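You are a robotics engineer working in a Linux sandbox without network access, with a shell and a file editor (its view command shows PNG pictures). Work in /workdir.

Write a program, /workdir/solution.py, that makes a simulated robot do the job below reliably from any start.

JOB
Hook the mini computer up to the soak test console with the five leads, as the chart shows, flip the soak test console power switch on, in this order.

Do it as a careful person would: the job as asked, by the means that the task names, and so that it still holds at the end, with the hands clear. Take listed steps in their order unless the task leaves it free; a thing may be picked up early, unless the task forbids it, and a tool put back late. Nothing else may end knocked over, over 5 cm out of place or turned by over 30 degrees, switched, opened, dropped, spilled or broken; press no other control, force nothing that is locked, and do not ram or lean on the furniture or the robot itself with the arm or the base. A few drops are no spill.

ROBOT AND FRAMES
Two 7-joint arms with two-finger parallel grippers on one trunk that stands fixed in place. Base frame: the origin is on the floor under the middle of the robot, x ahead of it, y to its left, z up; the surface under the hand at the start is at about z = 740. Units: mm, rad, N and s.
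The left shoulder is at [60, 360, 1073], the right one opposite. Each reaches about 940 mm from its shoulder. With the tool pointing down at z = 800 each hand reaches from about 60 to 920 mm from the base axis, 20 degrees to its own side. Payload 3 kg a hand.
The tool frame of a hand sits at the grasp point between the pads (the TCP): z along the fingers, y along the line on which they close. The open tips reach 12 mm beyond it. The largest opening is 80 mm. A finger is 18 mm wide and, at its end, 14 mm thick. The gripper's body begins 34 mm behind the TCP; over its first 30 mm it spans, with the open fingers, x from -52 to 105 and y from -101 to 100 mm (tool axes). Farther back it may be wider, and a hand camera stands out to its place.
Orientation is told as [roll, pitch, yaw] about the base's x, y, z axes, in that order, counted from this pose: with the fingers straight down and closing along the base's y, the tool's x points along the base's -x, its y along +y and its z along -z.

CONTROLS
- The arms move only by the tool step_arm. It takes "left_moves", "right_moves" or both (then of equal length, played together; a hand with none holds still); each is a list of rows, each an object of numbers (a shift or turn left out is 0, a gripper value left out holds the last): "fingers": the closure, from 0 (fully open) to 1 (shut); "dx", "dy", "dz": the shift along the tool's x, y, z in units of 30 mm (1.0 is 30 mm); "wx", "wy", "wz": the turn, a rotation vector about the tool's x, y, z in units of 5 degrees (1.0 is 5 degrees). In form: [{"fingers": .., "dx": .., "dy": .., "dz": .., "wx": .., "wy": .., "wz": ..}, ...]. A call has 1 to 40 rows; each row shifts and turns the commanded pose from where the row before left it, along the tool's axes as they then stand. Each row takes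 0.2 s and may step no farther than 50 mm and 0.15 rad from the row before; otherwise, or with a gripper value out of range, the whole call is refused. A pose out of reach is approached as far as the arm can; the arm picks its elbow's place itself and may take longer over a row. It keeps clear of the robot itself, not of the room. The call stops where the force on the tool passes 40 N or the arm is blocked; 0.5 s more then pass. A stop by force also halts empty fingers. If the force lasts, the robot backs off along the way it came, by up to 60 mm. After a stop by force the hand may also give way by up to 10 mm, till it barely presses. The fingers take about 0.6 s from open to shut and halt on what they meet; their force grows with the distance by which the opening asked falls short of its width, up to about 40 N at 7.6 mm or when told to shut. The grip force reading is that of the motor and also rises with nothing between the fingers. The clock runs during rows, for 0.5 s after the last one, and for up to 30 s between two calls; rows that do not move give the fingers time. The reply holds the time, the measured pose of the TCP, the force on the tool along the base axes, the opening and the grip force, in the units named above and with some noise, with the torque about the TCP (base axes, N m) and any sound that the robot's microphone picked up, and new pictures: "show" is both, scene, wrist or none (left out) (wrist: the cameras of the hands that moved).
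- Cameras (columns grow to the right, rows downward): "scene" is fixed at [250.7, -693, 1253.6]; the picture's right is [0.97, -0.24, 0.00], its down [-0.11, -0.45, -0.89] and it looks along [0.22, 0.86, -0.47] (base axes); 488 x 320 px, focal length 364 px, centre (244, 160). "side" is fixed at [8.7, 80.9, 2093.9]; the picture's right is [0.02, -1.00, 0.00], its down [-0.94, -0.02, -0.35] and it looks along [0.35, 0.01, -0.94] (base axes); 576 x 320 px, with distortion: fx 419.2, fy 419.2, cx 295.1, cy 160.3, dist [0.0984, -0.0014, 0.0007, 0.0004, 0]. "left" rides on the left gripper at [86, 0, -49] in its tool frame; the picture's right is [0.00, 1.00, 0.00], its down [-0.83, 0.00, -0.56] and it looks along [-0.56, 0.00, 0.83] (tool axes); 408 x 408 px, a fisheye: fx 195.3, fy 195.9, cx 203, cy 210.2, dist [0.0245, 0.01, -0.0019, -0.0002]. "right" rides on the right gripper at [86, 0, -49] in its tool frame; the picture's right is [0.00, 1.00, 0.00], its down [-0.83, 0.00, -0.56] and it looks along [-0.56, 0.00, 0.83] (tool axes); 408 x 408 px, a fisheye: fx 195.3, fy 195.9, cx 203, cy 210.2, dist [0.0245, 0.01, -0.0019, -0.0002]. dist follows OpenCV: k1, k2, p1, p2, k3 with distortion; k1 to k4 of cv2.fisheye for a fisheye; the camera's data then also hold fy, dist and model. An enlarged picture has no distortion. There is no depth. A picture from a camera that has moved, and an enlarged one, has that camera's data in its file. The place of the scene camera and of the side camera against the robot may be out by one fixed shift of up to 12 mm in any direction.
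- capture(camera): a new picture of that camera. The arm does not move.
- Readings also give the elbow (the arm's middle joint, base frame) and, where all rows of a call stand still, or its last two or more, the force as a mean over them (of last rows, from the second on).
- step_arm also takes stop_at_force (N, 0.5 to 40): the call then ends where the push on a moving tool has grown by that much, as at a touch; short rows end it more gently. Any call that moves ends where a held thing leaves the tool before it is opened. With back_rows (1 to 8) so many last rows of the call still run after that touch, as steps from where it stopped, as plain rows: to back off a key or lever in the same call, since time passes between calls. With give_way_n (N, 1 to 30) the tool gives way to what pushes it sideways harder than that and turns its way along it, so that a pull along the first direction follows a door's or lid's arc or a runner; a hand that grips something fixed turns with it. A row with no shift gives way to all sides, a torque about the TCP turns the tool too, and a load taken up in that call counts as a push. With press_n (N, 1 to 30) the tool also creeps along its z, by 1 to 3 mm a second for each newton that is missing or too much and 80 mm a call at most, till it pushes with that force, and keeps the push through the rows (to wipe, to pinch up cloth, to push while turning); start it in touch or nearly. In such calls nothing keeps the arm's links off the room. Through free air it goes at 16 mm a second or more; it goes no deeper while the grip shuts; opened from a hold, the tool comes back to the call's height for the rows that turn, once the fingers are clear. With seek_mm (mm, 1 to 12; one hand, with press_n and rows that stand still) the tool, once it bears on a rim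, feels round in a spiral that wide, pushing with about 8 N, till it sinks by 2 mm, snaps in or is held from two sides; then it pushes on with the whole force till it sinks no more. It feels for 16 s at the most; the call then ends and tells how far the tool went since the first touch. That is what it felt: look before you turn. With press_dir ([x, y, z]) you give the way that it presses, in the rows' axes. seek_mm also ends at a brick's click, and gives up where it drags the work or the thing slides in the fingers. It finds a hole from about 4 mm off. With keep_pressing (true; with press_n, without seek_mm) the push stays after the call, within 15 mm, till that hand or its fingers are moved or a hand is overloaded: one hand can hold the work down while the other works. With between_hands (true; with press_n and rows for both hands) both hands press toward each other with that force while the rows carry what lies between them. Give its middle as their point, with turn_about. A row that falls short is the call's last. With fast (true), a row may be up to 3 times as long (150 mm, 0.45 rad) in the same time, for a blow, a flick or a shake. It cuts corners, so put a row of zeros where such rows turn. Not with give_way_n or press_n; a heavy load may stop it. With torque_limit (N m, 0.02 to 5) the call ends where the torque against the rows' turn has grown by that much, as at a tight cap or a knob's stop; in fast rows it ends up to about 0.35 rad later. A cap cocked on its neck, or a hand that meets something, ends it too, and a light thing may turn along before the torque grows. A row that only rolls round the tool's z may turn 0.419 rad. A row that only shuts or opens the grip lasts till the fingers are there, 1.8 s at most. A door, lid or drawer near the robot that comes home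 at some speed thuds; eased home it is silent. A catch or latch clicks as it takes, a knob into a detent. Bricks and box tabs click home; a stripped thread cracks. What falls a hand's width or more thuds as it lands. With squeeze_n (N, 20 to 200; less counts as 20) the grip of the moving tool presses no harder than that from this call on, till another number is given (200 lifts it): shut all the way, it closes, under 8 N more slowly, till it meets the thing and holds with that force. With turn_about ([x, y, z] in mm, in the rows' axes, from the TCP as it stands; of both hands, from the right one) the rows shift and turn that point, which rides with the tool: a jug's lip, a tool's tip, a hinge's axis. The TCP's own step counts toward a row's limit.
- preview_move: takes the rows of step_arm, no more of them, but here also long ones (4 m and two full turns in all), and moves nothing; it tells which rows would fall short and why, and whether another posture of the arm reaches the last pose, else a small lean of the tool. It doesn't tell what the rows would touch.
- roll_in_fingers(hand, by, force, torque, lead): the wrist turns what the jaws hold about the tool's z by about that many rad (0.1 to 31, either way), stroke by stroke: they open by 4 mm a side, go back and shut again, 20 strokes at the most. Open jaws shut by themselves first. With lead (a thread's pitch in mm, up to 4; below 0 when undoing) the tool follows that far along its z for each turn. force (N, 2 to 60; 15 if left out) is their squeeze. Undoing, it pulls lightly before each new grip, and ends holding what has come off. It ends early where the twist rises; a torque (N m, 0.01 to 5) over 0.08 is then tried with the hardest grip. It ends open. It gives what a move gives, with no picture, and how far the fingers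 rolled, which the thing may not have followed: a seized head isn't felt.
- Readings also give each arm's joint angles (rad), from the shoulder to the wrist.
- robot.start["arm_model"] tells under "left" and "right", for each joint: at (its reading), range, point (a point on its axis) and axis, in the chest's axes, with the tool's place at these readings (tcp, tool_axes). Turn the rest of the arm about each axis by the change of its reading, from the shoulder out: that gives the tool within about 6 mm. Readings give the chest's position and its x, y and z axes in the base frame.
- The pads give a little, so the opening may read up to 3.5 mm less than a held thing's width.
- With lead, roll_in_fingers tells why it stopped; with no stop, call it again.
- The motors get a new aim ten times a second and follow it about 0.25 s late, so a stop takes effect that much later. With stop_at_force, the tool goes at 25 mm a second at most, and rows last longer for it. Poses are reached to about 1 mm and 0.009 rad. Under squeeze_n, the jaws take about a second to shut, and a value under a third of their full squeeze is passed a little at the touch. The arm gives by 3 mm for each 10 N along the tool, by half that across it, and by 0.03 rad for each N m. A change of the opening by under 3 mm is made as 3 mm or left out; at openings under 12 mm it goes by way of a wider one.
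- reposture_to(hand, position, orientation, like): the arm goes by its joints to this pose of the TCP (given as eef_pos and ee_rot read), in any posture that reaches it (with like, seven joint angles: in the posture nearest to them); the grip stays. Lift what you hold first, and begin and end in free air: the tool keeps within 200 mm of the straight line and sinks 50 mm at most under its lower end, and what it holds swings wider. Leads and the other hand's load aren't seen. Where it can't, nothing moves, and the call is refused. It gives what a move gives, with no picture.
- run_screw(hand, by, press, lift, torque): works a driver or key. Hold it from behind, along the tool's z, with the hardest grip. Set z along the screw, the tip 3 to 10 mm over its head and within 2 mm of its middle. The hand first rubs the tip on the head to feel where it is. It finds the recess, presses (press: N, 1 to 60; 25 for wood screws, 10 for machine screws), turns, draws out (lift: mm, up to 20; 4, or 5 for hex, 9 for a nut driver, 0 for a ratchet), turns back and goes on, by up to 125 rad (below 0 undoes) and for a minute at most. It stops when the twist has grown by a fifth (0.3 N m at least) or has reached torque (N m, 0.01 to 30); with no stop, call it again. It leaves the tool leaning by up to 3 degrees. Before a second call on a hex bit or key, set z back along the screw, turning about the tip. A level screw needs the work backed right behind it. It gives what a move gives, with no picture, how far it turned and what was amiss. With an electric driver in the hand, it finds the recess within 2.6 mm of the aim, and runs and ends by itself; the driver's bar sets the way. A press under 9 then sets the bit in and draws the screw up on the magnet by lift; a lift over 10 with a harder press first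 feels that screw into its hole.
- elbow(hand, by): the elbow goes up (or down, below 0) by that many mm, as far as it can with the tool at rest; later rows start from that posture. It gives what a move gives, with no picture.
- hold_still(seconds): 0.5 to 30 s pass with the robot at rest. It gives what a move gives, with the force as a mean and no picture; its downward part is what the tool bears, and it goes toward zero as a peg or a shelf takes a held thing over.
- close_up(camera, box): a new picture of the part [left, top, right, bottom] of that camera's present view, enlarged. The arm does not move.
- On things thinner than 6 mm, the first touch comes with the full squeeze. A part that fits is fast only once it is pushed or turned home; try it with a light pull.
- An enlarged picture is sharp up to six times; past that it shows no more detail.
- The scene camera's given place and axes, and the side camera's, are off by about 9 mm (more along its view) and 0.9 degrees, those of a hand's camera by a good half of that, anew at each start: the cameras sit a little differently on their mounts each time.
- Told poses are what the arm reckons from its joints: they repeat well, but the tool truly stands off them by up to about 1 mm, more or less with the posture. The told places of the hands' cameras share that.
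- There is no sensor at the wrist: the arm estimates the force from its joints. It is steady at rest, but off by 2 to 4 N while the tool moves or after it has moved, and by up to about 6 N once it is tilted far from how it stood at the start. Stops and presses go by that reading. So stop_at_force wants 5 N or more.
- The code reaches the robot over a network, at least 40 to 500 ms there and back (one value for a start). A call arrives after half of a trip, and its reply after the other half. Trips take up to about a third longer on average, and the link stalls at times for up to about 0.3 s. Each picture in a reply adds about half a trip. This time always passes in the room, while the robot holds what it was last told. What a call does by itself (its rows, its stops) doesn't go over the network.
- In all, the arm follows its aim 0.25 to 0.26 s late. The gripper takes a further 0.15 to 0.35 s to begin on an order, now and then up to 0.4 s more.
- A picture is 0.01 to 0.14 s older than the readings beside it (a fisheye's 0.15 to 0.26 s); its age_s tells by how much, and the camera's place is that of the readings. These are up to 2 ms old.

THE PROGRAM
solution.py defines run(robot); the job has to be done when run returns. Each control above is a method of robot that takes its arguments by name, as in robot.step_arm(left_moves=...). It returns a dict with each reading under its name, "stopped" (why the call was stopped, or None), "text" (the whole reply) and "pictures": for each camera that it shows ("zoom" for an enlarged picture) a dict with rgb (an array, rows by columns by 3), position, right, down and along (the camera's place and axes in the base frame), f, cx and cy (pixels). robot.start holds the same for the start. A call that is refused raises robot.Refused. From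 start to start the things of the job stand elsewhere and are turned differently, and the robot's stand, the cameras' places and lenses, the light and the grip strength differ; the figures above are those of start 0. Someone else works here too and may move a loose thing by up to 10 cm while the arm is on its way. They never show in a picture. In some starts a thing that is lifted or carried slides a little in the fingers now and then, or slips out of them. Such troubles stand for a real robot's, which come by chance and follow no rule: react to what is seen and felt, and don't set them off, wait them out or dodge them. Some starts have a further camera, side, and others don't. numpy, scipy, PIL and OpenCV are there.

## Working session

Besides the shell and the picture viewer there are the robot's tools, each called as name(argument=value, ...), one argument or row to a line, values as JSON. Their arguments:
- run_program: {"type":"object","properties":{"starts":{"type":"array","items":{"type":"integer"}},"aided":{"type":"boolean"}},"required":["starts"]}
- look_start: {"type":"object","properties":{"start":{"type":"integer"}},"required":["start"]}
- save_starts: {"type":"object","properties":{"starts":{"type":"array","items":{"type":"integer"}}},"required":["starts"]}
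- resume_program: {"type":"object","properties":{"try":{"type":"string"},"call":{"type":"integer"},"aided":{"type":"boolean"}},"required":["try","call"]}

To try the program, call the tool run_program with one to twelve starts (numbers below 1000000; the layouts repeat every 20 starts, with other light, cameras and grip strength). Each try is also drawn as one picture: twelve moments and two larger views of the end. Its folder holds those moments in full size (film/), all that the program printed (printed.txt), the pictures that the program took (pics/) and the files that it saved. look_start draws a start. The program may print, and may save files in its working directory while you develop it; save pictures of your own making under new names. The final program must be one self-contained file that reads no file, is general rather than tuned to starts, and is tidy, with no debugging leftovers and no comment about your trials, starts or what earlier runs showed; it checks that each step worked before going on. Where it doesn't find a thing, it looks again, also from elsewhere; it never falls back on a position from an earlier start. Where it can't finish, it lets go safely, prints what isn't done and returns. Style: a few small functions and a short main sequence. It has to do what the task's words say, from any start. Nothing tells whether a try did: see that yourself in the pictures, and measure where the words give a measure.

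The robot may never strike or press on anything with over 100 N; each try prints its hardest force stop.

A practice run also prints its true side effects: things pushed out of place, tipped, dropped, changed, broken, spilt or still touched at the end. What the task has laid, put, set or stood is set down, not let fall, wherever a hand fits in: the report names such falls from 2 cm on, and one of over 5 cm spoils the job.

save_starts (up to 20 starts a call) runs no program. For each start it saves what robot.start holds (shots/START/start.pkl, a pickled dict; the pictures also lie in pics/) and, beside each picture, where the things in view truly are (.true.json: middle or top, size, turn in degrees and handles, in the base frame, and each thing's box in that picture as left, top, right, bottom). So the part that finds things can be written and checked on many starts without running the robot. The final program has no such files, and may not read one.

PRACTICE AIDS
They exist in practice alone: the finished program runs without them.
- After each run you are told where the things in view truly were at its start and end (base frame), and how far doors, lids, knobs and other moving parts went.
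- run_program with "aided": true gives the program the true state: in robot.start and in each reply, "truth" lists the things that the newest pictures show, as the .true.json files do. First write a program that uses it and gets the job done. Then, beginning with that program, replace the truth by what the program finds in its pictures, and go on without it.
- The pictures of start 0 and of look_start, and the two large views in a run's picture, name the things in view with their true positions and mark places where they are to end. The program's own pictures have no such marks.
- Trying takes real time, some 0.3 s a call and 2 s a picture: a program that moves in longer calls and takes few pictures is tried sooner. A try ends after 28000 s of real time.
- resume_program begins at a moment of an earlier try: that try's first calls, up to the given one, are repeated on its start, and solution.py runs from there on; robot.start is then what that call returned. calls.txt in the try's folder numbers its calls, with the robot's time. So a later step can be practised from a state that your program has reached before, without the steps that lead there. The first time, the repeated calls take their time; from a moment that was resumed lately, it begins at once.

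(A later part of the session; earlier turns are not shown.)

run_program(
  starts=[181,184,193,182,187,198,185,190,192,195,197,199],
  aided=true,
)

```text
start 181: the program ran to its end; ended at 1432 s after 776 calls; force stops 2, the hardest at 46 N; side effects: none; picture: runs/053_start181/film.png
truly, at the start (base frame, mm): red power lead middle [384.0, 24.0, 742.0]; red power plug middle [430.0, 257.0, 746.0], turned -11.0 degrees; red power plug middle [338.0, -210.0, 746.0], turned 169.0 degrees; black video lead middle [477.0, 165.0, 742.0]; black video plug middle [488.0, 403.0, 745.0], turned -2.0 degrees; black video plug middle [467.0, -74.0, 745.0], turned 178.0 degrees; blue usb lead middle [329.0, 202.0, 742.0]; blue usb plug middle [345.0, 439.0, 745.0], turned -4.0 degrees; blue usb plug middle [314.0, -35.0, 745.0], turned 176.0 degrees; yellow network lead middle [442.0, 87.0, 742.0]; yellow network plug middle [438.0, 325.0, 746.0], turned 1.0 degrees; yellow network plug middle [447.0, -152.0, 746.0], turned -179.0 degrees; green sound lead middle [373.0, 170.0, 742.0]; green sound plug middle [386.0, 409.0, 745.0], turned -3.0 degrees; green sound plug middle [354.0, -68.0, 745.0], turned 173.0 degrees; soak test console power switch middle [566.0, -127.0, 839.0], turned to -0.0 degrees (shut 0.0, open 26.0)
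truly, at the end (base frame, mm): red power lead middle [437.0, 202.0, 763.0]; red power plug middle [534.0, 361.0, 782.0], turned -90.0 degrees; red power plug middle [534.0, 46.0, 782.0], turned -90.0 degrees; black video lead middle [446.0, 223.0, 759.0]; black video plug middle [532.0, 326.0, 781.0], turned -86.0 degrees; black video plug middle [532.0, 82.0, 781.0], turned -91.0 degrees; blue usb lead middle [437.0, 96.0, 766.0]; blue usb plug middle [533.0, 258.0, 782.0], turned -90.0 degrees; blue usb plug middle [533.0, -57.0, 782.0], turned -90.0 degrees; yellow network lead middle [425.0, 100.0, 757.0]; yellow network plug middle [536.0, 224.0, 782.0], turned -90.0 degrees; yellow network plug middle [536.0, -22.0, 782.0], turned -90.0 degrees; green sound lead middle [428.0, 44.0, 760.0]; green sound plug middle [537.0, 166.0, 782.0], turned -90.0 degrees; green sound plug middle [537.0, -91.0, 782.0], turned -90.0 degrees; soak test console power switch middle [585.0, -123.0, 839.0], turned to 26.0 degrees (shut 0.0, open 26.0)
truly, parts that move: soak test console power switch turns from 0 (shut) to 26 (open) degrees: -0 at the start, -0 to 26 on the way, 26 at the end

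start 184: the program ran to its end; ended at 1310 s after 859 calls; force stops 2, the hardest at 45 N; side effects: none; picture: runs/053_start184/film.png
truly, at the start (base frame, mm): red power lead middle [570.0, 122.0, 742.0]; red power plug middle [566.0, 357.0, 746.0], turned 2.0 degrees; red power plug middle [579.0, -114.0, 746.0], turned -173.0 degrees; black video lead middle [606.0, 219.0, 742.0]; black video plug middle [596.0, 453.0, 745.0], turned -1.0 degrees; black video plug middle [615.0, -16.0, 745.0], turned -179.0 degrees; blue usb lead middle [432.0, 105.0, 742.0]; blue usb plug middle [413.0, 342.0, 745.0], turned 4.0 degrees; blue usb plug middle [450.0, -131.0, 745.0], turned -176.0 degrees; yellow network lead middle [548.0, 184.0, 742.0]; yellow network plug middle [551.0, 423.0, 746.0], turned 0.0 degrees; yellow network plug middle [549.0, -55.0, 746.0], turned 180.0 degrees; green sound lead middle [462.0, 223.0, 742.0]; green sound plug middle [464.0, 462.0, 745.0], turned 0.0 degrees; green sound plug middle [461.0, -15.0, 745.0], turned 180.0 degrees; soak test console power switch middle [662.0, -68.0, 839.0], turned to -0.0 degrees (shut 0.0, open 26.0)
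truly, at the end (base frame, mm): red power lead middle [544.0, 258.0, 758.0]; red power plug middle [634.0, 426.0, 782.0], turned -90.0 degrees; red power plug middle [634.0, 96.0, 782.0], turned -91.0 degrees; black video lead middle [523.0, 261.0, 758.0]; black video plug middle [632.0, 393.0, 782.0], turned -90.0 degrees; black video plug middle [632.0, 133.0, 781.0], turned -91.0 degrees; blue usb lead middle [540.0, 154.0, 766.0]; blue usb plug middle [633.0, 322.0, 782.0], turned -87.0 degrees; blue usb plug middle [633.0, -6.0, 782.0], turned -91.0 degrees; yellow network lead middle [529.0, 165.0, 757.0]; yellow network plug middle [636.0, 289.0, 782.0], turned -89.0 degrees; yellow network plug middle [636.0, 29.0, 782.0], turned -91.0 degrees; green sound lead middle [530.0, 100.0, 760.0]; green sound plug middle [637.0, 231.0, 782.0], turned -90.0 degrees; green sound plug middle [637.0, -41.0, 782.0], turned -91.0 degrees; soak test console power switch middle [685.0, -73.0, 839.0], turned to 26.0 degrees (shut 0.0, open 26.0)
truly, parts that move: soak test console power switch turns from 0 (shut) to 26 (open) degrees: -0 at the start, -0 to 26 on the way, 26 at the end

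start 193: the program ran to its end; ended at 1113 s after 732 calls; force stops 2, the hardest at 40 N; side effects: none; picture: runs/053_start193/film.png
truly, at the start (base frame, mm): red power lead middle [395.0, -48.0, 743.0]; red power plug middle [361.0, 185.0, 746.0], turned 9.0 degrees; red power plug middle [444.0, -279.0, 746.0], turned -166.0 degrees; black video lead middle [412.0, 53.0, 742.0]; black video plug middle [396.0, 289.0, 745.0], turned 4.0 degrees; black video plug middle [468.0, -174.0, 745.0], turned -154.0 degrees; blue usb lead middle [296.0, 43.0, 742.0]; blue usb plug middle [257.0, 269.0, 745.0], turned 5.0 degrees; blue usb plug middle [323.0, -184.0, 745.0], turned 170.0 degrees; yellow network lead middle [390.0, -70.0, 743.0]; yellow network plug middle [389.0, 168.0, 747.0], turned 0.0 degrees; yellow network plug middle [397.0, -310.0, 746.0], turned 180.0 degrees; green sound lead middle [292.0, -51.0, 743.0]; green sound plug middle [311.0, 186.0, 745.0], turned -6.0 degrees; green sound plug middle [272.0, -287.0, 745.0], turned 175.0 degrees; soak test console power switch middle [520.0, -231.0, 839.0], turned to -0.0 degrees (shut 0.0, open 26.0)
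truly, at the end (base frame, mm): red power lead middle [393.0, 102.0, 765.0]; red power plug middle [484.0, 271.0, 782.0], turned -89.0 degrees; red power plug middle [484.0, -62.0, 782.0], turned -91.0 degrees; black video lead middle [375.0, 101.0, 756.0]; black video plug middle [482.0, 238.0, 781.0], turned -90.0 degrees; black video plug middle [482.0, -27.0, 781.0], turned -90.0 degrees; blue usb lead middle [393.0, -1.0, 765.0]; blue usb plug middle [483.0, 168.0, 782.0], turned -89.0 degrees; blue usb plug middle [483.0, -165.0, 782.0], turned -90.0 degrees; yellow network lead middle [378.0, -5.0, 757.0]; yellow network plug middle [486.0, 134.0, 782.0], turned -89.0 degrees; yellow network plug middle [486.0, -131.0, 782.0], turned -90.0 degrees; green sound lead middle [380.0, -62.0, 759.0]; green sound plug middle [487.0, 76.0, 782.0], turned -90.0 degrees; green sound plug middle [487.0, -199.0, 782.0], turned -90.0 degrees; soak test console power switch middle [535.0, -231.0, 839.0], turned to 26.0 degrees (shut 0.0, open 26.0)
truly, parts that move: soak test console power switch turns from 0 (shut) to 26 (open) degrees: -0 at the start, -0 to 26 on the way, 26 at the end

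start 182: the program ran to its end; ended at 1700 s after 1131 calls; force stops 5, the hardest at 42 N; side effects: none; picture: runs/053_start182/film.png
truly, at the start (base frame, mm): red power lead middle [371.0, 54.0, 742.0]; red power plug middle [368.0, 291.0, 746.0], turned 1.0 degrees; red power plug middle [374.0, -184.0, 746.0], turned -179.0 degrees; black video lead middle [434.0, 51.0, 743.0]; black video plug middle [431.0, 288.0, 745.0], turned 0.0 degrees; black video plug middle [461.0, -184.0, 746.0], turned -167.0 degrees; blue usb lead middle [282.0, 12.0, 743.0]; blue usb plug middle [296.0, 248.0, 749.0], turned -5.0 degrees; blue usb plug middle [280.0, -226.0, 745.0], turned 180.0 degrees; yellow network lead middle [424.0, -37.0, 744.0]; yellow network plug middle [404.0, 198.0, 747.0], turned 4.0 degrees; yellow network plug middle [442.0, -272.0, 746.0], turned -175.0 degrees; green sound lead middle [301.0, 146.0, 742.0]; green sound plug middle [297.0, 384.0, 745.0], turned 0.0 degrees; green sound plug middle [302.0, -91.0, 745.0], turned -180.0 degrees; soak test console power switch middle [520.0, -177.0, 839.0], turned to -0.0 degrees (shut 0.0, open 26.0)
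truly, at the end (base frame, mm): red power lead middle [389.0, 156.0, 757.0]; red power plug middle [484.0, 318.0, 781.0], turned -89.0 degrees; red power plug middle [484.0, -3.0, 782.0], turned -90.0 degrees; black video lead middle [377.0, 168.0, 757.0]; black video plug middle [482.0, 285.0, 782.0], turned -91.0 degrees; black video plug middle [482.0, 33.0, 782.0], turned -90.0 degrees; blue usb lead middle [389.0, 51.0, 764.0]; blue usb plug middle [483.0, 214.0, 782.0], turned -90.0 degrees; blue usb plug middle [483.0, -106.0, 782.0], turned -90.0 degrees; yellow network lead middle [379.0, 42.0, 758.0]; yellow network plug middle [486.0, 182.0, 782.0], turned -92.0 degrees; yellow network plug middle [486.0, -71.0, 782.0], turned -90.0 degrees; green sound lead middle [382.0, 1.0, 763.0]; green sound plug middle [487.0, 122.0, 782.0], turned -90.0 degrees; green sound plug middle [487.0, -140.0, 782.0], turned -90.0 degrees; soak test console power switch middle [535.0, -172.0, 839.0], turned to 26.0 degrees (shut 0.0, open 26.0)
truly, parts that move: soak test console power switch turns from 0 (shut) to 26 (open) degrees: -0 at the start, -0 to 26 on the way, 26 at the end

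start 187: the program ran to its end; ended at 1984 s after 1132 calls; force stops 10, the hardest at 49 N; side effects: none; picture: runs/053_start187/film.png
truly, at the start (base frame, mm): red power lead middle [381.0, 174.0, 743.0]; red power plug middle [395.0, 410.0, 746.0], turned -7.0 degrees; red power plug middle [368.0, -62.0, 746.0], turned 178.0 degrees; black video lead middle [430.0, 169.0, 743.0]; black video plug middle [440.0, 405.0, 745.0], turned -3.0 degrees; black video plug middle [416.0, -66.0, 745.0], turned 177.0 degrees; blue usb lead middle [270.0, 135.0, 742.0]; blue usb plug middle [282.0, 372.0, 745.0], turned -3.0 degrees; blue usb plug middle [258.0, -103.0, 745.0], turned 177.0 degrees; yellow network lead middle [450.0, 74.0, 743.0]; yellow network plug middle [463.0, 304.0, 746.0], turned -14.0 degrees; yellow network plug middle [483.0, -158.0, 747.0], turned -172.0 degrees; green sound lead middle [393.0, 267.0, 743.0]; green sound plug middle [425.0, 502.0, 745.0], turned -5.0 degrees; green sound plug middle [389.0, 36.0, 746.0], turned -165.0 degrees; soak test console power switch middle [504.0, -59.0, 839.0], turned to -0.0 degrees (shut 0.0, open 26.0)
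truly, at the end (base frame, mm): red power lead middle [396.0, 238.0, 757.0]; red power plug middle [484.0, 417.0, 782.0], turned -89.0 degrees; red power plug middle [484.0, 107.0, 782.0], turned -89.0 degrees; black video lead middle [373.0, 253.0, 758.0]; black video plug middle [482.0, 383.0, 781.0], turned -90.0 degrees; black video plug middle [482.0, 143.0, 782.0], turned -89.0 degrees; blue usb lead middle [391.0, 158.0, 764.0]; blue usb plug middle [483.0, 313.0, 782.0], turned -88.0 degrees; blue usb plug middle [483.0, 5.0, 782.0], turned -90.0 degrees; yellow network lead middle [390.0, 149.0, 758.0]; yellow network plug middle [486.0, 281.0, 782.0], turned -91.0 degrees; yellow network plug middle [486.0, 39.0, 782.0], turned -88.0 degrees; green sound lead middle [389.0, 126.0, 760.0]; green sound plug middle [487.0, 221.0, 782.0], turned -90.0 degrees; green sound plug middle [487.0, -29.0, 782.0], turned -91.0 degrees; soak test console power switch middle [535.0, -61.0, 839.0], turned to 26.0 degrees (shut 0.0, open 26.0)
truly, parts that move: soak test console power switch turns from 0 (shut) to 26 (open) degrees: -0 at the start, -0 to 26 on the way, 26 at the end

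start 198: the program ran to its end; ended at 1295 s after 788 calls; force stops 1, the hardest at 45 N; side effects: none; picture: runs/053_start198/film.png
truly, at the start (base frame, mm): red power lead middle [407.0, 61.0, 743.0]; red power plug middle [351.0, 287.0, 753.0], turned 26.0 degrees; red power plug middle [423.0, -176.0, 746.0], turned -177.0 degrees; black video lead middle [489.0, 155.0, 742.0]; black video plug middle [496.0, 393.0, 745.0], turned -2.0 degrees; black video plug middle [481.0, -84.0, 745.0], turned 177.0 degrees; blue usb lead middle [332.0, 83.0, 742.0]; blue usb plug middle [345.0, 320.0, 745.0], turned -3.0 degrees; blue usb plug middle [320.0, -154.0, 745.0], turned 177.0 degrees; yellow network lead middle [461.0, 63.0, 742.0]; yellow network plug middle [465.0, 301.0, 746.0], turned -2.0 degrees; yellow network plug middle [460.0, -176.0, 746.0], turned 179.0 degrees; green sound lead middle [391.0, 215.0, 742.0]; green sound plug middle [432.0, 450.0, 745.0], turned -10.0 degrees; green sound plug middle [350.0, -21.0, 745.0], turned 170.0 degrees; soak test console power switch middle [573.0, -120.0, 839.0], turned to -0.0 degrees (shut 0.0, open 26.0)
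truly, at the end (base frame, mm): red power lead middle [436.0, 210.0, 765.0]; red power plug middle [534.0, 371.0, 782.0], turned -90.0 degrees; red power plug middle [534.0, 57.0, 782.0], turned -90.0 degrees; black video lead middle [423.0, 209.0, 757.0]; black video plug middle [532.0, 338.0, 782.0], turned -90.0 degrees; black video plug middle [532.0, 93.0, 782.0], turned -90.0 degrees; blue usb lead middle [436.0, 108.0, 766.0]; blue usb plug middle [533.0, 268.0, 782.0], turned -90.0 degrees; blue usb plug middle [533.0, -46.0, 782.0], turned -90.0 degrees; yellow network lead middle [424.0, 106.0, 757.0]; yellow network plug middle [536.0, 234.0, 782.0], turned -89.0 degrees; yellow network plug middle [536.0, -11.0, 782.0], turned -90.0 degrees; green sound lead middle [428.0, 58.0, 761.0]; green sound plug middle [536.0, 176.0, 782.0], turned -90.0 degrees; green sound plug middle [537.0, -80.0, 782.0], turned -90.0 degrees; soak test console power switch middle [585.0, -112.0, 839.0], turned to 26.0 degrees (shut 0.0, open 26.0)
truly, parts that move: soak test console power switch turns from 0 (shut) to 26 (open) degrees: -0 at the start, -0 to 26 on the way, 26 at the end

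start 185: the program ran to its end; ended at 1069 s after 739 calls; force stops 3, the hardest at 44 N; side effects: none; picture: runs/053_start185/film.png
truly, at the start (base frame, mm): red power lead middle [482.0, 64.0, 742.0]; red power plug middle [487.0, 301.0, 746.0], turned -1.0 degrees; red power plug middle [477.0, -174.0, 746.0], turned 179.0 degrees; black video lead middle [516.0, 127.0, 744.0]; black video plug middle [538.0, 363.0, 745.0], turned -1.0 degrees; black video plug middle [449.0, -100.0, 746.0], turned 150.0 degrees; blue usb lead middle [368.0, 88.0, 742.0]; blue usb plug middle [369.0, 325.0, 745.0], turned 0.0 degrees; blue usb plug middle [367.0, -150.0, 745.0], turned 180.0 degrees; yellow network lead middle [506.0, -7.0, 744.0]; yellow network plug middle [519.0, 220.0, 746.0], turned -22.0 degrees; yellow network plug middle [542.0, -238.0, 746.0], turned -178.0 degrees; green sound lead middle [411.0, 86.0, 742.0]; green sound plug middle [412.0, 325.0, 745.0], turned 0.0 degrees; green sound plug middle [409.0, -153.0, 745.0], turned 180.0 degrees; soak test console power switch middle [620.0, -162.0, 839.0], turned to -0.0 degrees (shut 0.0, open 26.0)
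truly, at the end (base frame, mm): red power lead middle [494.0, 163.0, 755.0]; red power plug middle [584.0, 335.0, 782.0], turned -89.0 degrees; red power plug middle [584.0, 2.0, 782.0], turned -90.0 degrees; black video lead middle [475.0, 169.0, 758.0]; black video plug middle [582.0, 301.0, 782.0], turned -90.0 degrees; black video plug middle [582.0, 38.0, 782.0], turned -90.0 degrees; blue usb lead middle [492.0, 61.0, 766.0]; blue usb plug middle [583.0, 231.0, 782.0], turned -90.0 degrees; blue usb plug middle [583.0, -101.0, 782.0], turned -90.0 degrees; yellow network lead middle [493.0, 60.0, 758.0]; yellow network plug middle [586.0, 198.0, 782.0], turned -91.0 degrees; yellow network plug middle [586.0, -66.0, 782.0], turned -90.0 degrees; green sound lead middle [480.0, 5.0, 759.0]; green sound plug middle [586.0, 139.0, 782.0], turned -90.0 degrees; green sound plug middle [587.0, -135.0, 782.0], turned -90.0 degrees; soak test console power switch middle [635.0, -167.0, 839.0], turned to 26.0 degrees (shut 0.0, open 26.0)
truly, parts that move: soak test console power switch turns from 0 (shut) to 26 (open) degrees: -0 at the start, -0 to 26 on the way, 26 at the end

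start 190: the program ran to its end; ended at 9 s after 9 calls; force stops 0; side effects: none; picture: runs/053_start190/film.png
truly, at the start (base frame, mm): red power lead middle [358.0, 123.0, 745.0]; red power plug middle [349.0, 358.0, 746.0], turned 1.0 degrees; red power plug middle [393.0, -110.0, 747.0], turned -163.0 degrees; black video lead middle [437.0, 174.0, 742.0]; black video plug middle [438.0, 413.0, 745.0], turned 0.0 degrees; black video plug middle [436.0, -64.0, 745.0], turned 180.0 degrees; blue usb lead middle [288.0, 33.0, 742.0]; blue usb plug middle [272.0, 270.0, 745.0], turned 4.0 degrees; blue usb plug middle [303.0, -204.0, 745.0], turned -176.0 degrees; yellow network lead middle [377.0, 25.0, 743.0]; yellow network plug middle [390.0, 259.0, 746.0], turned 1.0 degrees; yellow network plug middle [366.0, -212.0, 746.0], turned 179.0 degrees; green sound lead middle [350.0, 181.0, 743.0]; green sound plug middle [398.0, 411.0, 745.0], turned -8.0 degrees; green sound plug middle [315.0, -49.0, 745.0], turned -179.0 degrees; soak test console power switch middle [505.0, -116.0, 839.0], turned to -0.0 degrees (shut 0.0, open 26.0)
truly, at the end (base frame, mm): red power lead middle [358.0, 123.0, 745.0]; red power plug middle [349.0, 358.0, 746.0], turned 1.0 degrees; red power plug middle [393.0, -110.0, 747.0], turned -163.0 degrees; black video lead middle [437.0, 174.0, 742.0]; black video plug middle [438.0, 413.0, 745.0], turned 0.0 degrees; black video plug middle [436.0, -64.0, 745.0], turned 180.0 degrees; blue usb lead middle [288.0, 33.0, 742.0]; blue usb plug middle [272.0, 270.0, 745.0], turned 4.0 degrees; blue usb plug middle [303.0, -204.0, 745.0], turned -176.0 degrees; yellow network lead middle [377.0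, 25.0, 743.0]; yellow network plug middle [390.0, 259.0, 746.0], turned 1.0 degrees; yellow network plug middle [366.0, -212.0, 746.0], turned 179.0 degrees; green sound lead middle [350.0, 181.0, 743.0]; green sound plug middle [398.0, 411.0, 745.0], turned -8.0 degrees; green sound plug middle [315.0, -49.0, 745.0], turned -179.0 degrees; soak test console power switch middle [505.0, -116.0, 839.0], turned to -0.0 degrees (shut 0.0, open 26.0)
truly, parts that move: soak test console power switch turns from 0 (shut) to 26 (open) degrees: -0 at the start, -0 to -0 on the way, -0 at the end
Stopped, as the computer is not seen. Not done: the green lead is not in the computer, the yellow lead is not in the computer, the blue lead is not in the computer, the black lead is not in the computer, the red lead is not in the computer, the black lead is not in the console, the red lead is not in the console, the yellow lead is not in the console, the blue lead is not in the console, the green lead is not in the console, the console is not switched on

start 192: the program ran to its end; ended at 1916 s after 1203 calls; force stops 9, the hardest at 45 N; side effects: none; picture: runs/053_start192/film.png
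truly, at the start (base frame, mm): red power lead middle [304.0, 106.0, 742.0]; red power plug middle [357.0, 335.0, 746.0], turned -14.0 degrees; red power plug middle [261.0, -127.0, 746.0], turned 169.0 degrees; black video lead middle [380.0, 166.0, 744.0]; black video plug middle [420.0, 399.0, 745.0], turned -10.0 degrees; black video plug middle [323.0, -64.0, 748.0], turned 162.0 degrees; blue usb lead middle [291.0, 217.0, 744.0]; blue usb plug middle [333.0, 446.0, 745.0], turned -14.0 degrees; blue usb plug middle [306.0, -10.0, 746.0], turned -157.0 degrees; yellow network lead middle [414.0, 69.0, 743.0]; yellow network plug middle [395.0, 306.0, 747.0], turned 7.0 degrees; yellow network plug middle [431.0, -169.0, 746.0], turned -176.0 degrees; green sound lead middle [312.0, 93.0, 744.0]; green sound plug middle [288.0, 326.0, 746.0], turned -6.0 degrees; green sound plug middle [350.0, -139.0, 745.0], turned -175.0 degrees; soak test console power switch middle [527.0, -70.0, 839.0], turned to -0.0 degrees (shut 0.0, open 26.0)
truly, at the end (base frame, mm): red power lead middle [396.0, 270.0, 765.0]; red power plug middle [483.0, 438.0, 781.0], turned -88.0 degrees; red power plug middle [484.0, 99.0, 782.0], turned -91.0 degrees; black video lead middle [432.0, 316.0, 772.0]; black video plug middle [481.0, 403.0, 782.0], turned -86.0 degrees; black video plug middle [482.0, 135.0, 782.0], turned 89.0 degrees; blue usb lead middle [396.0, 163.0, 759.0]; blue usb plug middle [482.0, 335.0, 782.0], turned -90.0 degrees; blue usb plug middle [483.0, -4.0, 782.0], turned -90.0 degrees; yellow network lead middle [378.0, 159.0, 759.0]; yellow network plug middle [484.0, 302.0, 782.0], turned -91.0 degrees; yellow network plug middle [486.0, 31.0, 782.0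], turned -91.0 degrees; green sound lead middle [382.0, 103.0, 762.0]; green sound plug middle [484.0, 243.0, 782.0], turned -91.0 degrees; green sound plug middle [487.0, -38.0, 782.0], turned -91.0 degrees; soak test console power switch middle [535.0, -70.0, 839.0], turned to 26.0 degrees (shut 0.0, open 26.0)
truly, parts that move: soak test console power switch turns from 0 (shut) to 26 (open) degrees: -0 at the start, -0 to 26 on the way, 26 at the end

start 195: the program ran to its end; ended at 1346 s after 774 calls; force stops 3, the hardest at 43 N; side effects: none; picture: runs/053_start195/film.png
truly, at the start (base frame, mm): red power lead middle [461.0, 124.0, 743.0]; red power plug middle [449.0, 359.0, 746.0], turned -5.0 degrees; red power plug middle [460.0, -110.0, 746.0], turned 171.0 degrees; black video lead middle [510.0, 143.0, 742.0]; black video plug middle [497.0, 379.0, 745.0], turned 2.0 degrees; black video plug middle [527.0, -93.0, 745.0], turned -175.0 degrees; blue usb lead middle [373.0, 125.0, 742.0]; blue usb plug middle [391.0, 362.0, 745.0], turned -4.0 degrees; blue usb plug middle [355.0, -112.0, 745.0], turned 176.0 degrees; yellow network lead middle [472.0, 60.0, 745.0]; yellow network plug middle [492.0, 291.0, 749.0], turned 4.0 degrees; yellow network plug middle [419.0, -167.0, 746.0], turned 167.0 degrees; green sound lead middle [513.0, 235.0, 743.0]; green sound plug middle [458.0, 466.0, 745.0], turned 11.0 degrees; green sound plug middle [562.0, 4.0, 745.0], turned -171.0 degrees; soak test console power switch middle [632.0, -125.0, 839.0], turned to -0.0 degrees (shut 0.0, open 26.0)
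truly, at the end (base frame, mm): red power lead middle [487.0, 207.0, 766.0]; red power plug middle [584.0, 363.0, 782.0], turned -89.0 degrees; red power plug middle [584.0, 45.0, 782.0], turned -91.0 degrees; black video lead middle [474.0, 199.0, 758.0]; black video plug middle [582.0, 329.0, 782.0], turned -90.0 degrees; black video plug middle [582.0, 80.0, 781.0], turned -89.0 degrees; blue usb lead middle [487.0, 98.0, 765.0]; blue usb plug middle [583.0, 259.0, 782.0], turned -89.0 degrees; blue usb plug middle [583.0, -58.0, 782.0], turned -91.0 degrees; yellow network lead middle [475.0, 99.0, 757.0]; yellow network plug middle [586.0, 226.0, 782.0], turned -89.0 degrees; yellow network plug middle [586.0, -24.0, 782.0], turned -90.0 degrees; green sound lead middle [483.0, 54.0, 761.0]; green sound plug middle [587.0, 167.0, 782.0], turned -90.0 degrees; green sound plug middle [587.0, -93.0, 782.0], turned -90.0 degrees; soak test console power switch middle [635.0, -125.0, 839.0], turned to 26.0 degrees (shut 0.0, open 26.0)
truly, parts that move: soak test console power switch turns from 0 (shut) to 26 (open) degrees: -0 at the start, -0 to 26 on the way, 26 at the end

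start 197: the program ran to its end; ended at 1123 s after 744 calls; force stops 2, the hardest at 40 N; side effects: none; picture: runs/053_start197/film.png
truly, at the start (base frame, mm): red power lead middle [399.0, -15.0, 744.0]; red power plug middle [332.0, 210.0, 746.0], turned 7.0 degrees; red power plug middle [439.0, -242.0, 746.0], turned 174.0 degrees; black video lead middle [401.0, 22.0, 743.0]; black video plug middle [436.0, 255.0, 745.0], turned -9.0 degrees; black video plug middle [369.0, -212.0, 745.0], turned 174.0 degrees; blue usb lead middle [270.0, -4.0, 742.0]; blue usb plug middle [280.0, 233.0, 745.0], turned -2.0 degrees; blue usb plug middle [260.0, -241.0, 745.0], turned 178.0 degrees; yellow network lead middle [369.0, -46.0, 743.0]; yellow network plug middle [405.0, 187.0, 747.0], turned -7.0 degrees; yellow network plug middle [338.0, -281.0, 746.0], turned 171.0 degrees; green sound lead middle [357.0, 187.0, 742.0]; green sound plug middle [388.0, 424.0, 745.0], turned -7.0 degrees; green sound plug middle [328.0, -51.0, 745.0], turned 173.0 degrees; soak test console power switch middle [525.0, -167.0, 839.0], turned to -0.0 degrees (shut 0.0, open 26.0)
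truly, at the end (base frame, mm): red power lead middle [384.0, 159.0, 764.0]; red power plug middle [484.0, 317.0, 782.0], turned -89.0 degrees; red power plug middle [484.0, 7.0, 782.0], turned -90.0 degrees; black video lead middle [373.0, 149.0, 756.0]; black video plug middle [482.0, 284.0, 782.0], turned -90.0 degrees; black video plug middle [482.0, 42.0, 781.0], turned -88.0 degrees; blue usb lead middle [385.0, 57.0, 765.0]; blue usb plug middle [483.0, 213.0, 782.0], turned -90.0 degrees; blue usb plug middle [483.0, -96.0, 782.0], turned -91.0 degrees; yellow network lead middle [373.0, 53.0, 758.0]; yellow network plug middle [486.0, 180.0, 782.0], turned -89.0 degrees; yellow network plug middle [486.0, -62.0, 782.0], turned -89.0 degrees; green sound lead middle [380.0, 7.0, 758.0]; green sound plug middle [487.0, 121.0, 782.0], turned -90.0 degrees; green sound plug middle [487.0, -130.0, 782.0], turned -90.0 degrees; soak test console power switch middle [535.0, -163.0, 839.0], turned to 26.0 degrees (shut 0.0, open 26.0)
truly, parts that move: soak test console power switch turns from 0 (shut) to 26 (open) degrees: -0 at the start, -0 to 26 on the way, 26 at the end

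start 199: the program ran to its end; ended at 1344 s after 858 calls; force stops 2, the hardest at 44 N; side effects: none; picture: runs/053_start199/film.png
truly, at the start (base frame, mm): red power lead middle [481.0, -64.0, 743.0]; red power plug middle [454.0, 170.0, 746.0], turned 3.0 degrees; red power plug middle [506.0, -298.0, 746.0], turned -175.0 degrees; black video lead middle [536.0, 124.0, 742.0]; black video plug middle [553.0, 361.0, 745.0], turned -4.0 degrees; black video plug middle [519.0, -114.0, 745.0], turned 175.0 degrees; blue usb lead middle [367.0, 73.0, 742.0]; blue usb plug middle [358.0, 311.0, 745.0], turned 2.0 degrees; blue usb plug middle [377.0, -164.0, 745.0], turned -178.0 degrees; yellow network lead middle [500.0, 35.0, 743.0]; yellow network plug middle [492.0, 274.0, 746.0], turned 0.0 degrees; yellow network plug middle [521.0, -201.0, 747.0], turned -168.0 degrees; green sound lead middle [410.0, -10.0, 742.0]; green sound plug middle [409.0, 229.0, 745.0], turned 0.0 degrees; green sound plug middle [411.0, -249.0, 745.0], turned -180.0 degrees; soak test console power switch middle [613.0, -153.0, 839.0], turned to -0.0 degrees (shut 0.0, open 26.0)
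truly, at the end (base frame, mm): red power lead middle [491.0, 161.0, 760.0]; red power plug middle [583.0, 336.0, 782.0], turned -90.0 degrees; red power plug middle [584.0, 11.0, 782.0], turned -91.0 degrees; black video lead middle [493.0, 149.0, 760.0]; black video plug middle [582.0, 302.0, 782.0], turned -90.0 degrees; black video plug middle [580.0, 49.0, 781.0], turned -96.0 degrees; blue usb lead middle [489.0, 68.0, 766.0]; blue usb plug middle [583.0, 233.0, 782.0], turned -90.0 degrees; blue usb plug middle [583.0, -92.0, 782.0], turned -91.0 degrees; yellow network lead middle [485.0, 86.0, 761.0]; yellow network plug middle [586.0, 200.0, 782.0], turned -91.0 degrees; yellow network plug middle [586.0, -57.0, 782.0], turned -90.0 degrees; green sound lead middle [478.0, 7.0, 759.0]; green sound plug middle [587.0, 140.0, 782.0], turned -90.0 degrees; green sound plug middle [587.0, -126.0, 782.0], turned -90.0 degrees; soak test console power switch middle [635.0, -158.0, 839.0], turned to 26.0 degrees (shut 0.0, open 26.0)
truly, parts that move: soak test console power switch turns from 0 (shut) to 26 (open) degrees: -0 at the start, -0 to 26 on the way, 26 at the end
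```

```bash
cd /workdir; python dev/sm.py 053 10; cat runs/053_start190/log.txt | cut -c1-200; ls runs/053_start190/pics | head -20
```

```text
053_start181 Mbla Pgre Mred Pyel Sblu Pblu Pbla Sred ! Pred ! Sred Pred |Mbla Myel Sbla Pbla Sred Pred Syel Pyel Mgre Sblu Pblu Sgre Pgre sw sw END 1431.3 
     8:panel [33.02, 13.66, 0.0, 0.50613594]
     33:socket [4.76 0.8 0. ] 0.8702874 in hand [ 4.13 -0.52 -1. 0. ]
     36:the hand came down on something
     39:the red plug slipped out of the fingers
053_start182 Myel Mbla Sgre Pgre Syel Mbla Pyel ! Syel Pyel ! Myel Syel Pyel Sblu Pblu Mred Pbla Mbla Pbla Sred Pred |Ryel Mred Rbla ! Rbla Sbla Pbla ~ Obla ~ ! Mbla Ryel Pbla Sred Pred Syel Pyel Sblu Pblu Sgre Pgre sw sw END 1700.0 
     30:the hand came down on something
     37:socket [17.74 5.69 0. ] 0.21735902 in hand [-2.03 -0.16 0. 0.01]
     37:the socket for the yellow plug is not seen
     70:hover red [5.07 0.91 0. ] -0.0 0.82 truly [-4.04 1.06 0. -0.01]
     81:the hand came down on something
     93:seen black [-9.18, 7.61, 0.32, 0.38] [-0.96, -8.6]
     93:seen yellow [-6.12, -122.75, -1.62, 0.65] [-24.2, -8.12]
     94:seen black [-211.76, -219.61, -1.47, 0.1] [-197.64, 224.79]
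     95:seen black [-8.95, -9.41, 0.12, 0.39] [2.47, 8.31]
     95:the black plug did not go home in the console
053_start184 Myel Rred Mbla Sgre Pgre Pyel Myel Pyel Sblu Pblu Mred Pbla Sred Pred |Myel Rred ! Rred ! Rred ! Rred Mred Rbla Sbla Pbla Sred Pred Syel Pyel Mgre Sblu Pblu Sgre Pgre sw sw END 1310.3 
     23:hover green [3.16 2.91 0. ] -0.01 0.77 truly [-4.43 -1.34 -0.5 -0.01]
     48:hover red [3.22 2.94 0. ] 0.01 0.95 truly [-4.08 -0.77 0. 0.01]
     51:hover red [4.39 2.82 0. ] 0.03 0.88 truly [-4.51 -0.67 0. -0.01]
     52:socket [6.68 0.07 0. ] 0.75475657 in hand [-4.22 -0.32 1. -0. ]
     59:the hand came down on something
     62:the hand came down on something
     65:the hand came down on something
053_start185 Myel Mbla Sgre Pgre Mbla Syel Pyel Sblu Pblu Mred Pbla Sred Pred |Ryel Sbla Pbla Pred Ryel Syel Pyel Sblu Pblu Sgre Pgre sw sw END 1069.1 
053_start187 Mbla Ryel ! Ryel Ryel Pgre Mgre Pgre Syel ! Pyel Sblu Pblu Mred Pbla Sred Pred |Mred Rbla Ryel Sbla Pbla ~ Rgre Sred Rgre Pred Rgre Pyel Mgre ! Mgre ! Mgre ! Mgre ! Mgre ! Rgre Sblu Pblu Sgre ! Pgre ! Sgre Pgre ~ ! Sgre Pgre ~ sw sw END 1984.3 
     6:panel [0.63, 31.02, 0.0, 0.59300315]
     14:the hand came down on something
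     30:a cable caught on the way
     43:seen black [-189.77, -10.89, 1.47, 0.41] [-1.13, 2.88]
     72:socket [ 7.27 -1.04 0. ] 0.67876333 in hand [ 0.9 0.04 3. -0. ]
     74:seen green [4.0, 108.21, 0.0, 0.57] [-0.34, -32.38]
     77:seen green [4.32, 107.97, 0.0, 0.57] [-0.58, -32.02]
     81:seen green [3.4, 108.24, 0.0, 0.56] [-0.25, -32.29]
     86:a cable caught on the way
     89:a cable caught on the way
053_start190 END 8.3 
053_start192 Myel Mbla Sgre Pgre Pyel Mred Pblu Pbla Pred ~ ! Sred Sred Pred ~ ! Sred Pred ~ ! Sred Pred ~ Ored ~ Ored ~ Ored ~ Ored ~ Ored |Myel Sbla Pbla ! Myel Sbla Pbla ~ Obla ~ Sred Pred Syel Pyel Sblu Pblu Sgre Pgre sw sw END 1915.6 
     40:the red plug did not go into the computer
     50:socket [-3.2 6.98 0. ] 0.4032765 in hand [-0.48 -0.61 -1. -0.03]
     50:the red plug did not go into the computer
     57:socket [-4.57 7.26 0. ] 0.3873735 in hand [-0.78 0.03 -2. -0.01]
     57:the red plug did not go into the computer
     68:seen red [2.25, 9.07, -0.03, 0.67] [-4.2, -9.46]
     70:seen red [3.5, 10.06, -0.05, 0.7] [-5.59, -9.86]
     72:seen red [3.63, 9.03, -0.03, 0.7] [-6.47, -9.12]
     77:seen black [-158.62, -215.67, -1.55, 0.23] [-337.29, -22.8]
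     78:seen black [-157.95, -225.24, -1.57, 0.17] [-346.34, -30.18]
053_start193 Mbla Sgre Pgre Syel Pyel Mred Sblu Pblu Pbla Sred Pred |Myel Mred Mblu Rbla Pbla Sred Pred Syel Pyel Sblu Pblu Sgre Pgre sw sw END 1112.5 
     17:hover green [ 0.77 -0.85 0. ] -0.01 0.86 truly [-4.09 -0.53 0.5 0.01]
     59:hover black [1.15 2.1 0. ] -0.01 0.69 truly [-2.09 -0.02 -0.5 0.13]
053_start195 Myel Mbla Mbla Sgre Pgre Syel Pyel Sblu Pblu Pbla Mbla Pbla Pred |Mred Rbla ! Rbla Mbla Mgre Pbla Sred Pred Syel Pyel Sblu Pblu Sgre Pgre sw sw END 1345.4 
     8:panel [28.45, 1.9, 0.0, 0.6596772]
     23:hover green [2.34 2.02 0. ] 0.01 0.74 truly [-5.07 -0.94 -0.5 -0.02]
     56:the hand came down on something
053_start197 Myel Mred Rbla Pgre Pyel Sblu Pblu Pbla Sred Pred |Mred Sbla Pbla Pred Syel Pyel Mgre Sblu Pblu Sgre Pgre sw sw END 1122.7 
053_start198 Ryel Mbla Pgre Pyel Mred Sblu Pblu Pbla Sred Pred |Myel Mred Rbla Sbla Pbla ~ Sred Pred Syel Pyel Mgre Sblu Pblu Sgre Pgre sw sw END 1295.2 
     25:hover red [ 5.81 -5.86 0. ] -0.03 0.96 truly [-5.65 1.84 5. 0.01]
     59:hover black [4.4 2.81 0. ] 0.01 0.9 truly [-4.74 -0.9 3.5 0.02]
     60:socket [ 7. -0.1 0. ] 0.849783 in hand [-3.99 -0.09 3. -0. ]
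053_start199 Myel Mbla Mred Sgre Pgre Syel Pyel Sblu Pblu Pbla Sred Pred |Myel Myel Mbla Pbla Sred Pred Mred ! Sred Mred Myel ! Ryel Myel Pred Syel Pyel ~ Oyel Sblu Pblu Sgre Pgre sw sw END 1343.5 
     69:the hand came down on something
     78:a cable caught on the way
    l step 0.8 [ 594.4  345.7 1151.9] [0. 0. 0.] F [0. 0. 0.] w 80.0 q [ 0.04 -0.08 -0.01  1.96 -0.    1.27  0.03]  
    l hold 2.0 [ 594.4  345.7 1151.9] [0. 0. 0.] F [0.1 0.  0. ] w 80.0 q [ 0.04 -0.08 -0.01  1.96 -0.    1.27  0.03]  
  pic 1 find_case
SPOT computer [296.05  37.69 782.    -0.46] 0.09227617
    l step 3.9 [ 544.6  395.5 1151.8] [ 0. -0.  0.] F [-0.4 -0.7 -1.3] w 80.0 q [-0.01 -0.24 -0.06  2.12 -0.01  1.25 -0.06]  
    l hold 5.0 [ 544.6  395.6 1152.1] [0. 0. 0.] F [-0.4 -0.7 -1.2] w 80.0 q [-0.01 -0.23 -0.06  2.12 -0.02  1.26 -0.06]  
  pic 2 find_case
SPOT computer [289.82  12.31 782.    -0.45] 0.07233403
    l step 7.1 [ 544.2  295.  1152.7] [0. 0. 0.] F [-0.9 -0.8 -1.2] w 80.0 q [ 0.07 -0.23  0.06  2.11  0.01  1.26  0.12]  
    l hold 8.3 [ 544.3  295.4 1152.3] [0. 0. 0.] F [-0.8 -0.7 -1.3] w 80.0 q [ 0.07 -0.23  0.05  2.11  0.01  1.26  0.12]  
  pic 3 find_case
SPOT computer [305.99  -3.38 782.    -0.42] 0.045592733
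END 8.3
000_left.json
000_left.png
000_right.json
000_right.png
000_scene.json
000_scene.png
000_side.json
000_side.png
003_left.json
003_left.png
007_left.json
007_left.png
010_left.json
010_left.png
```

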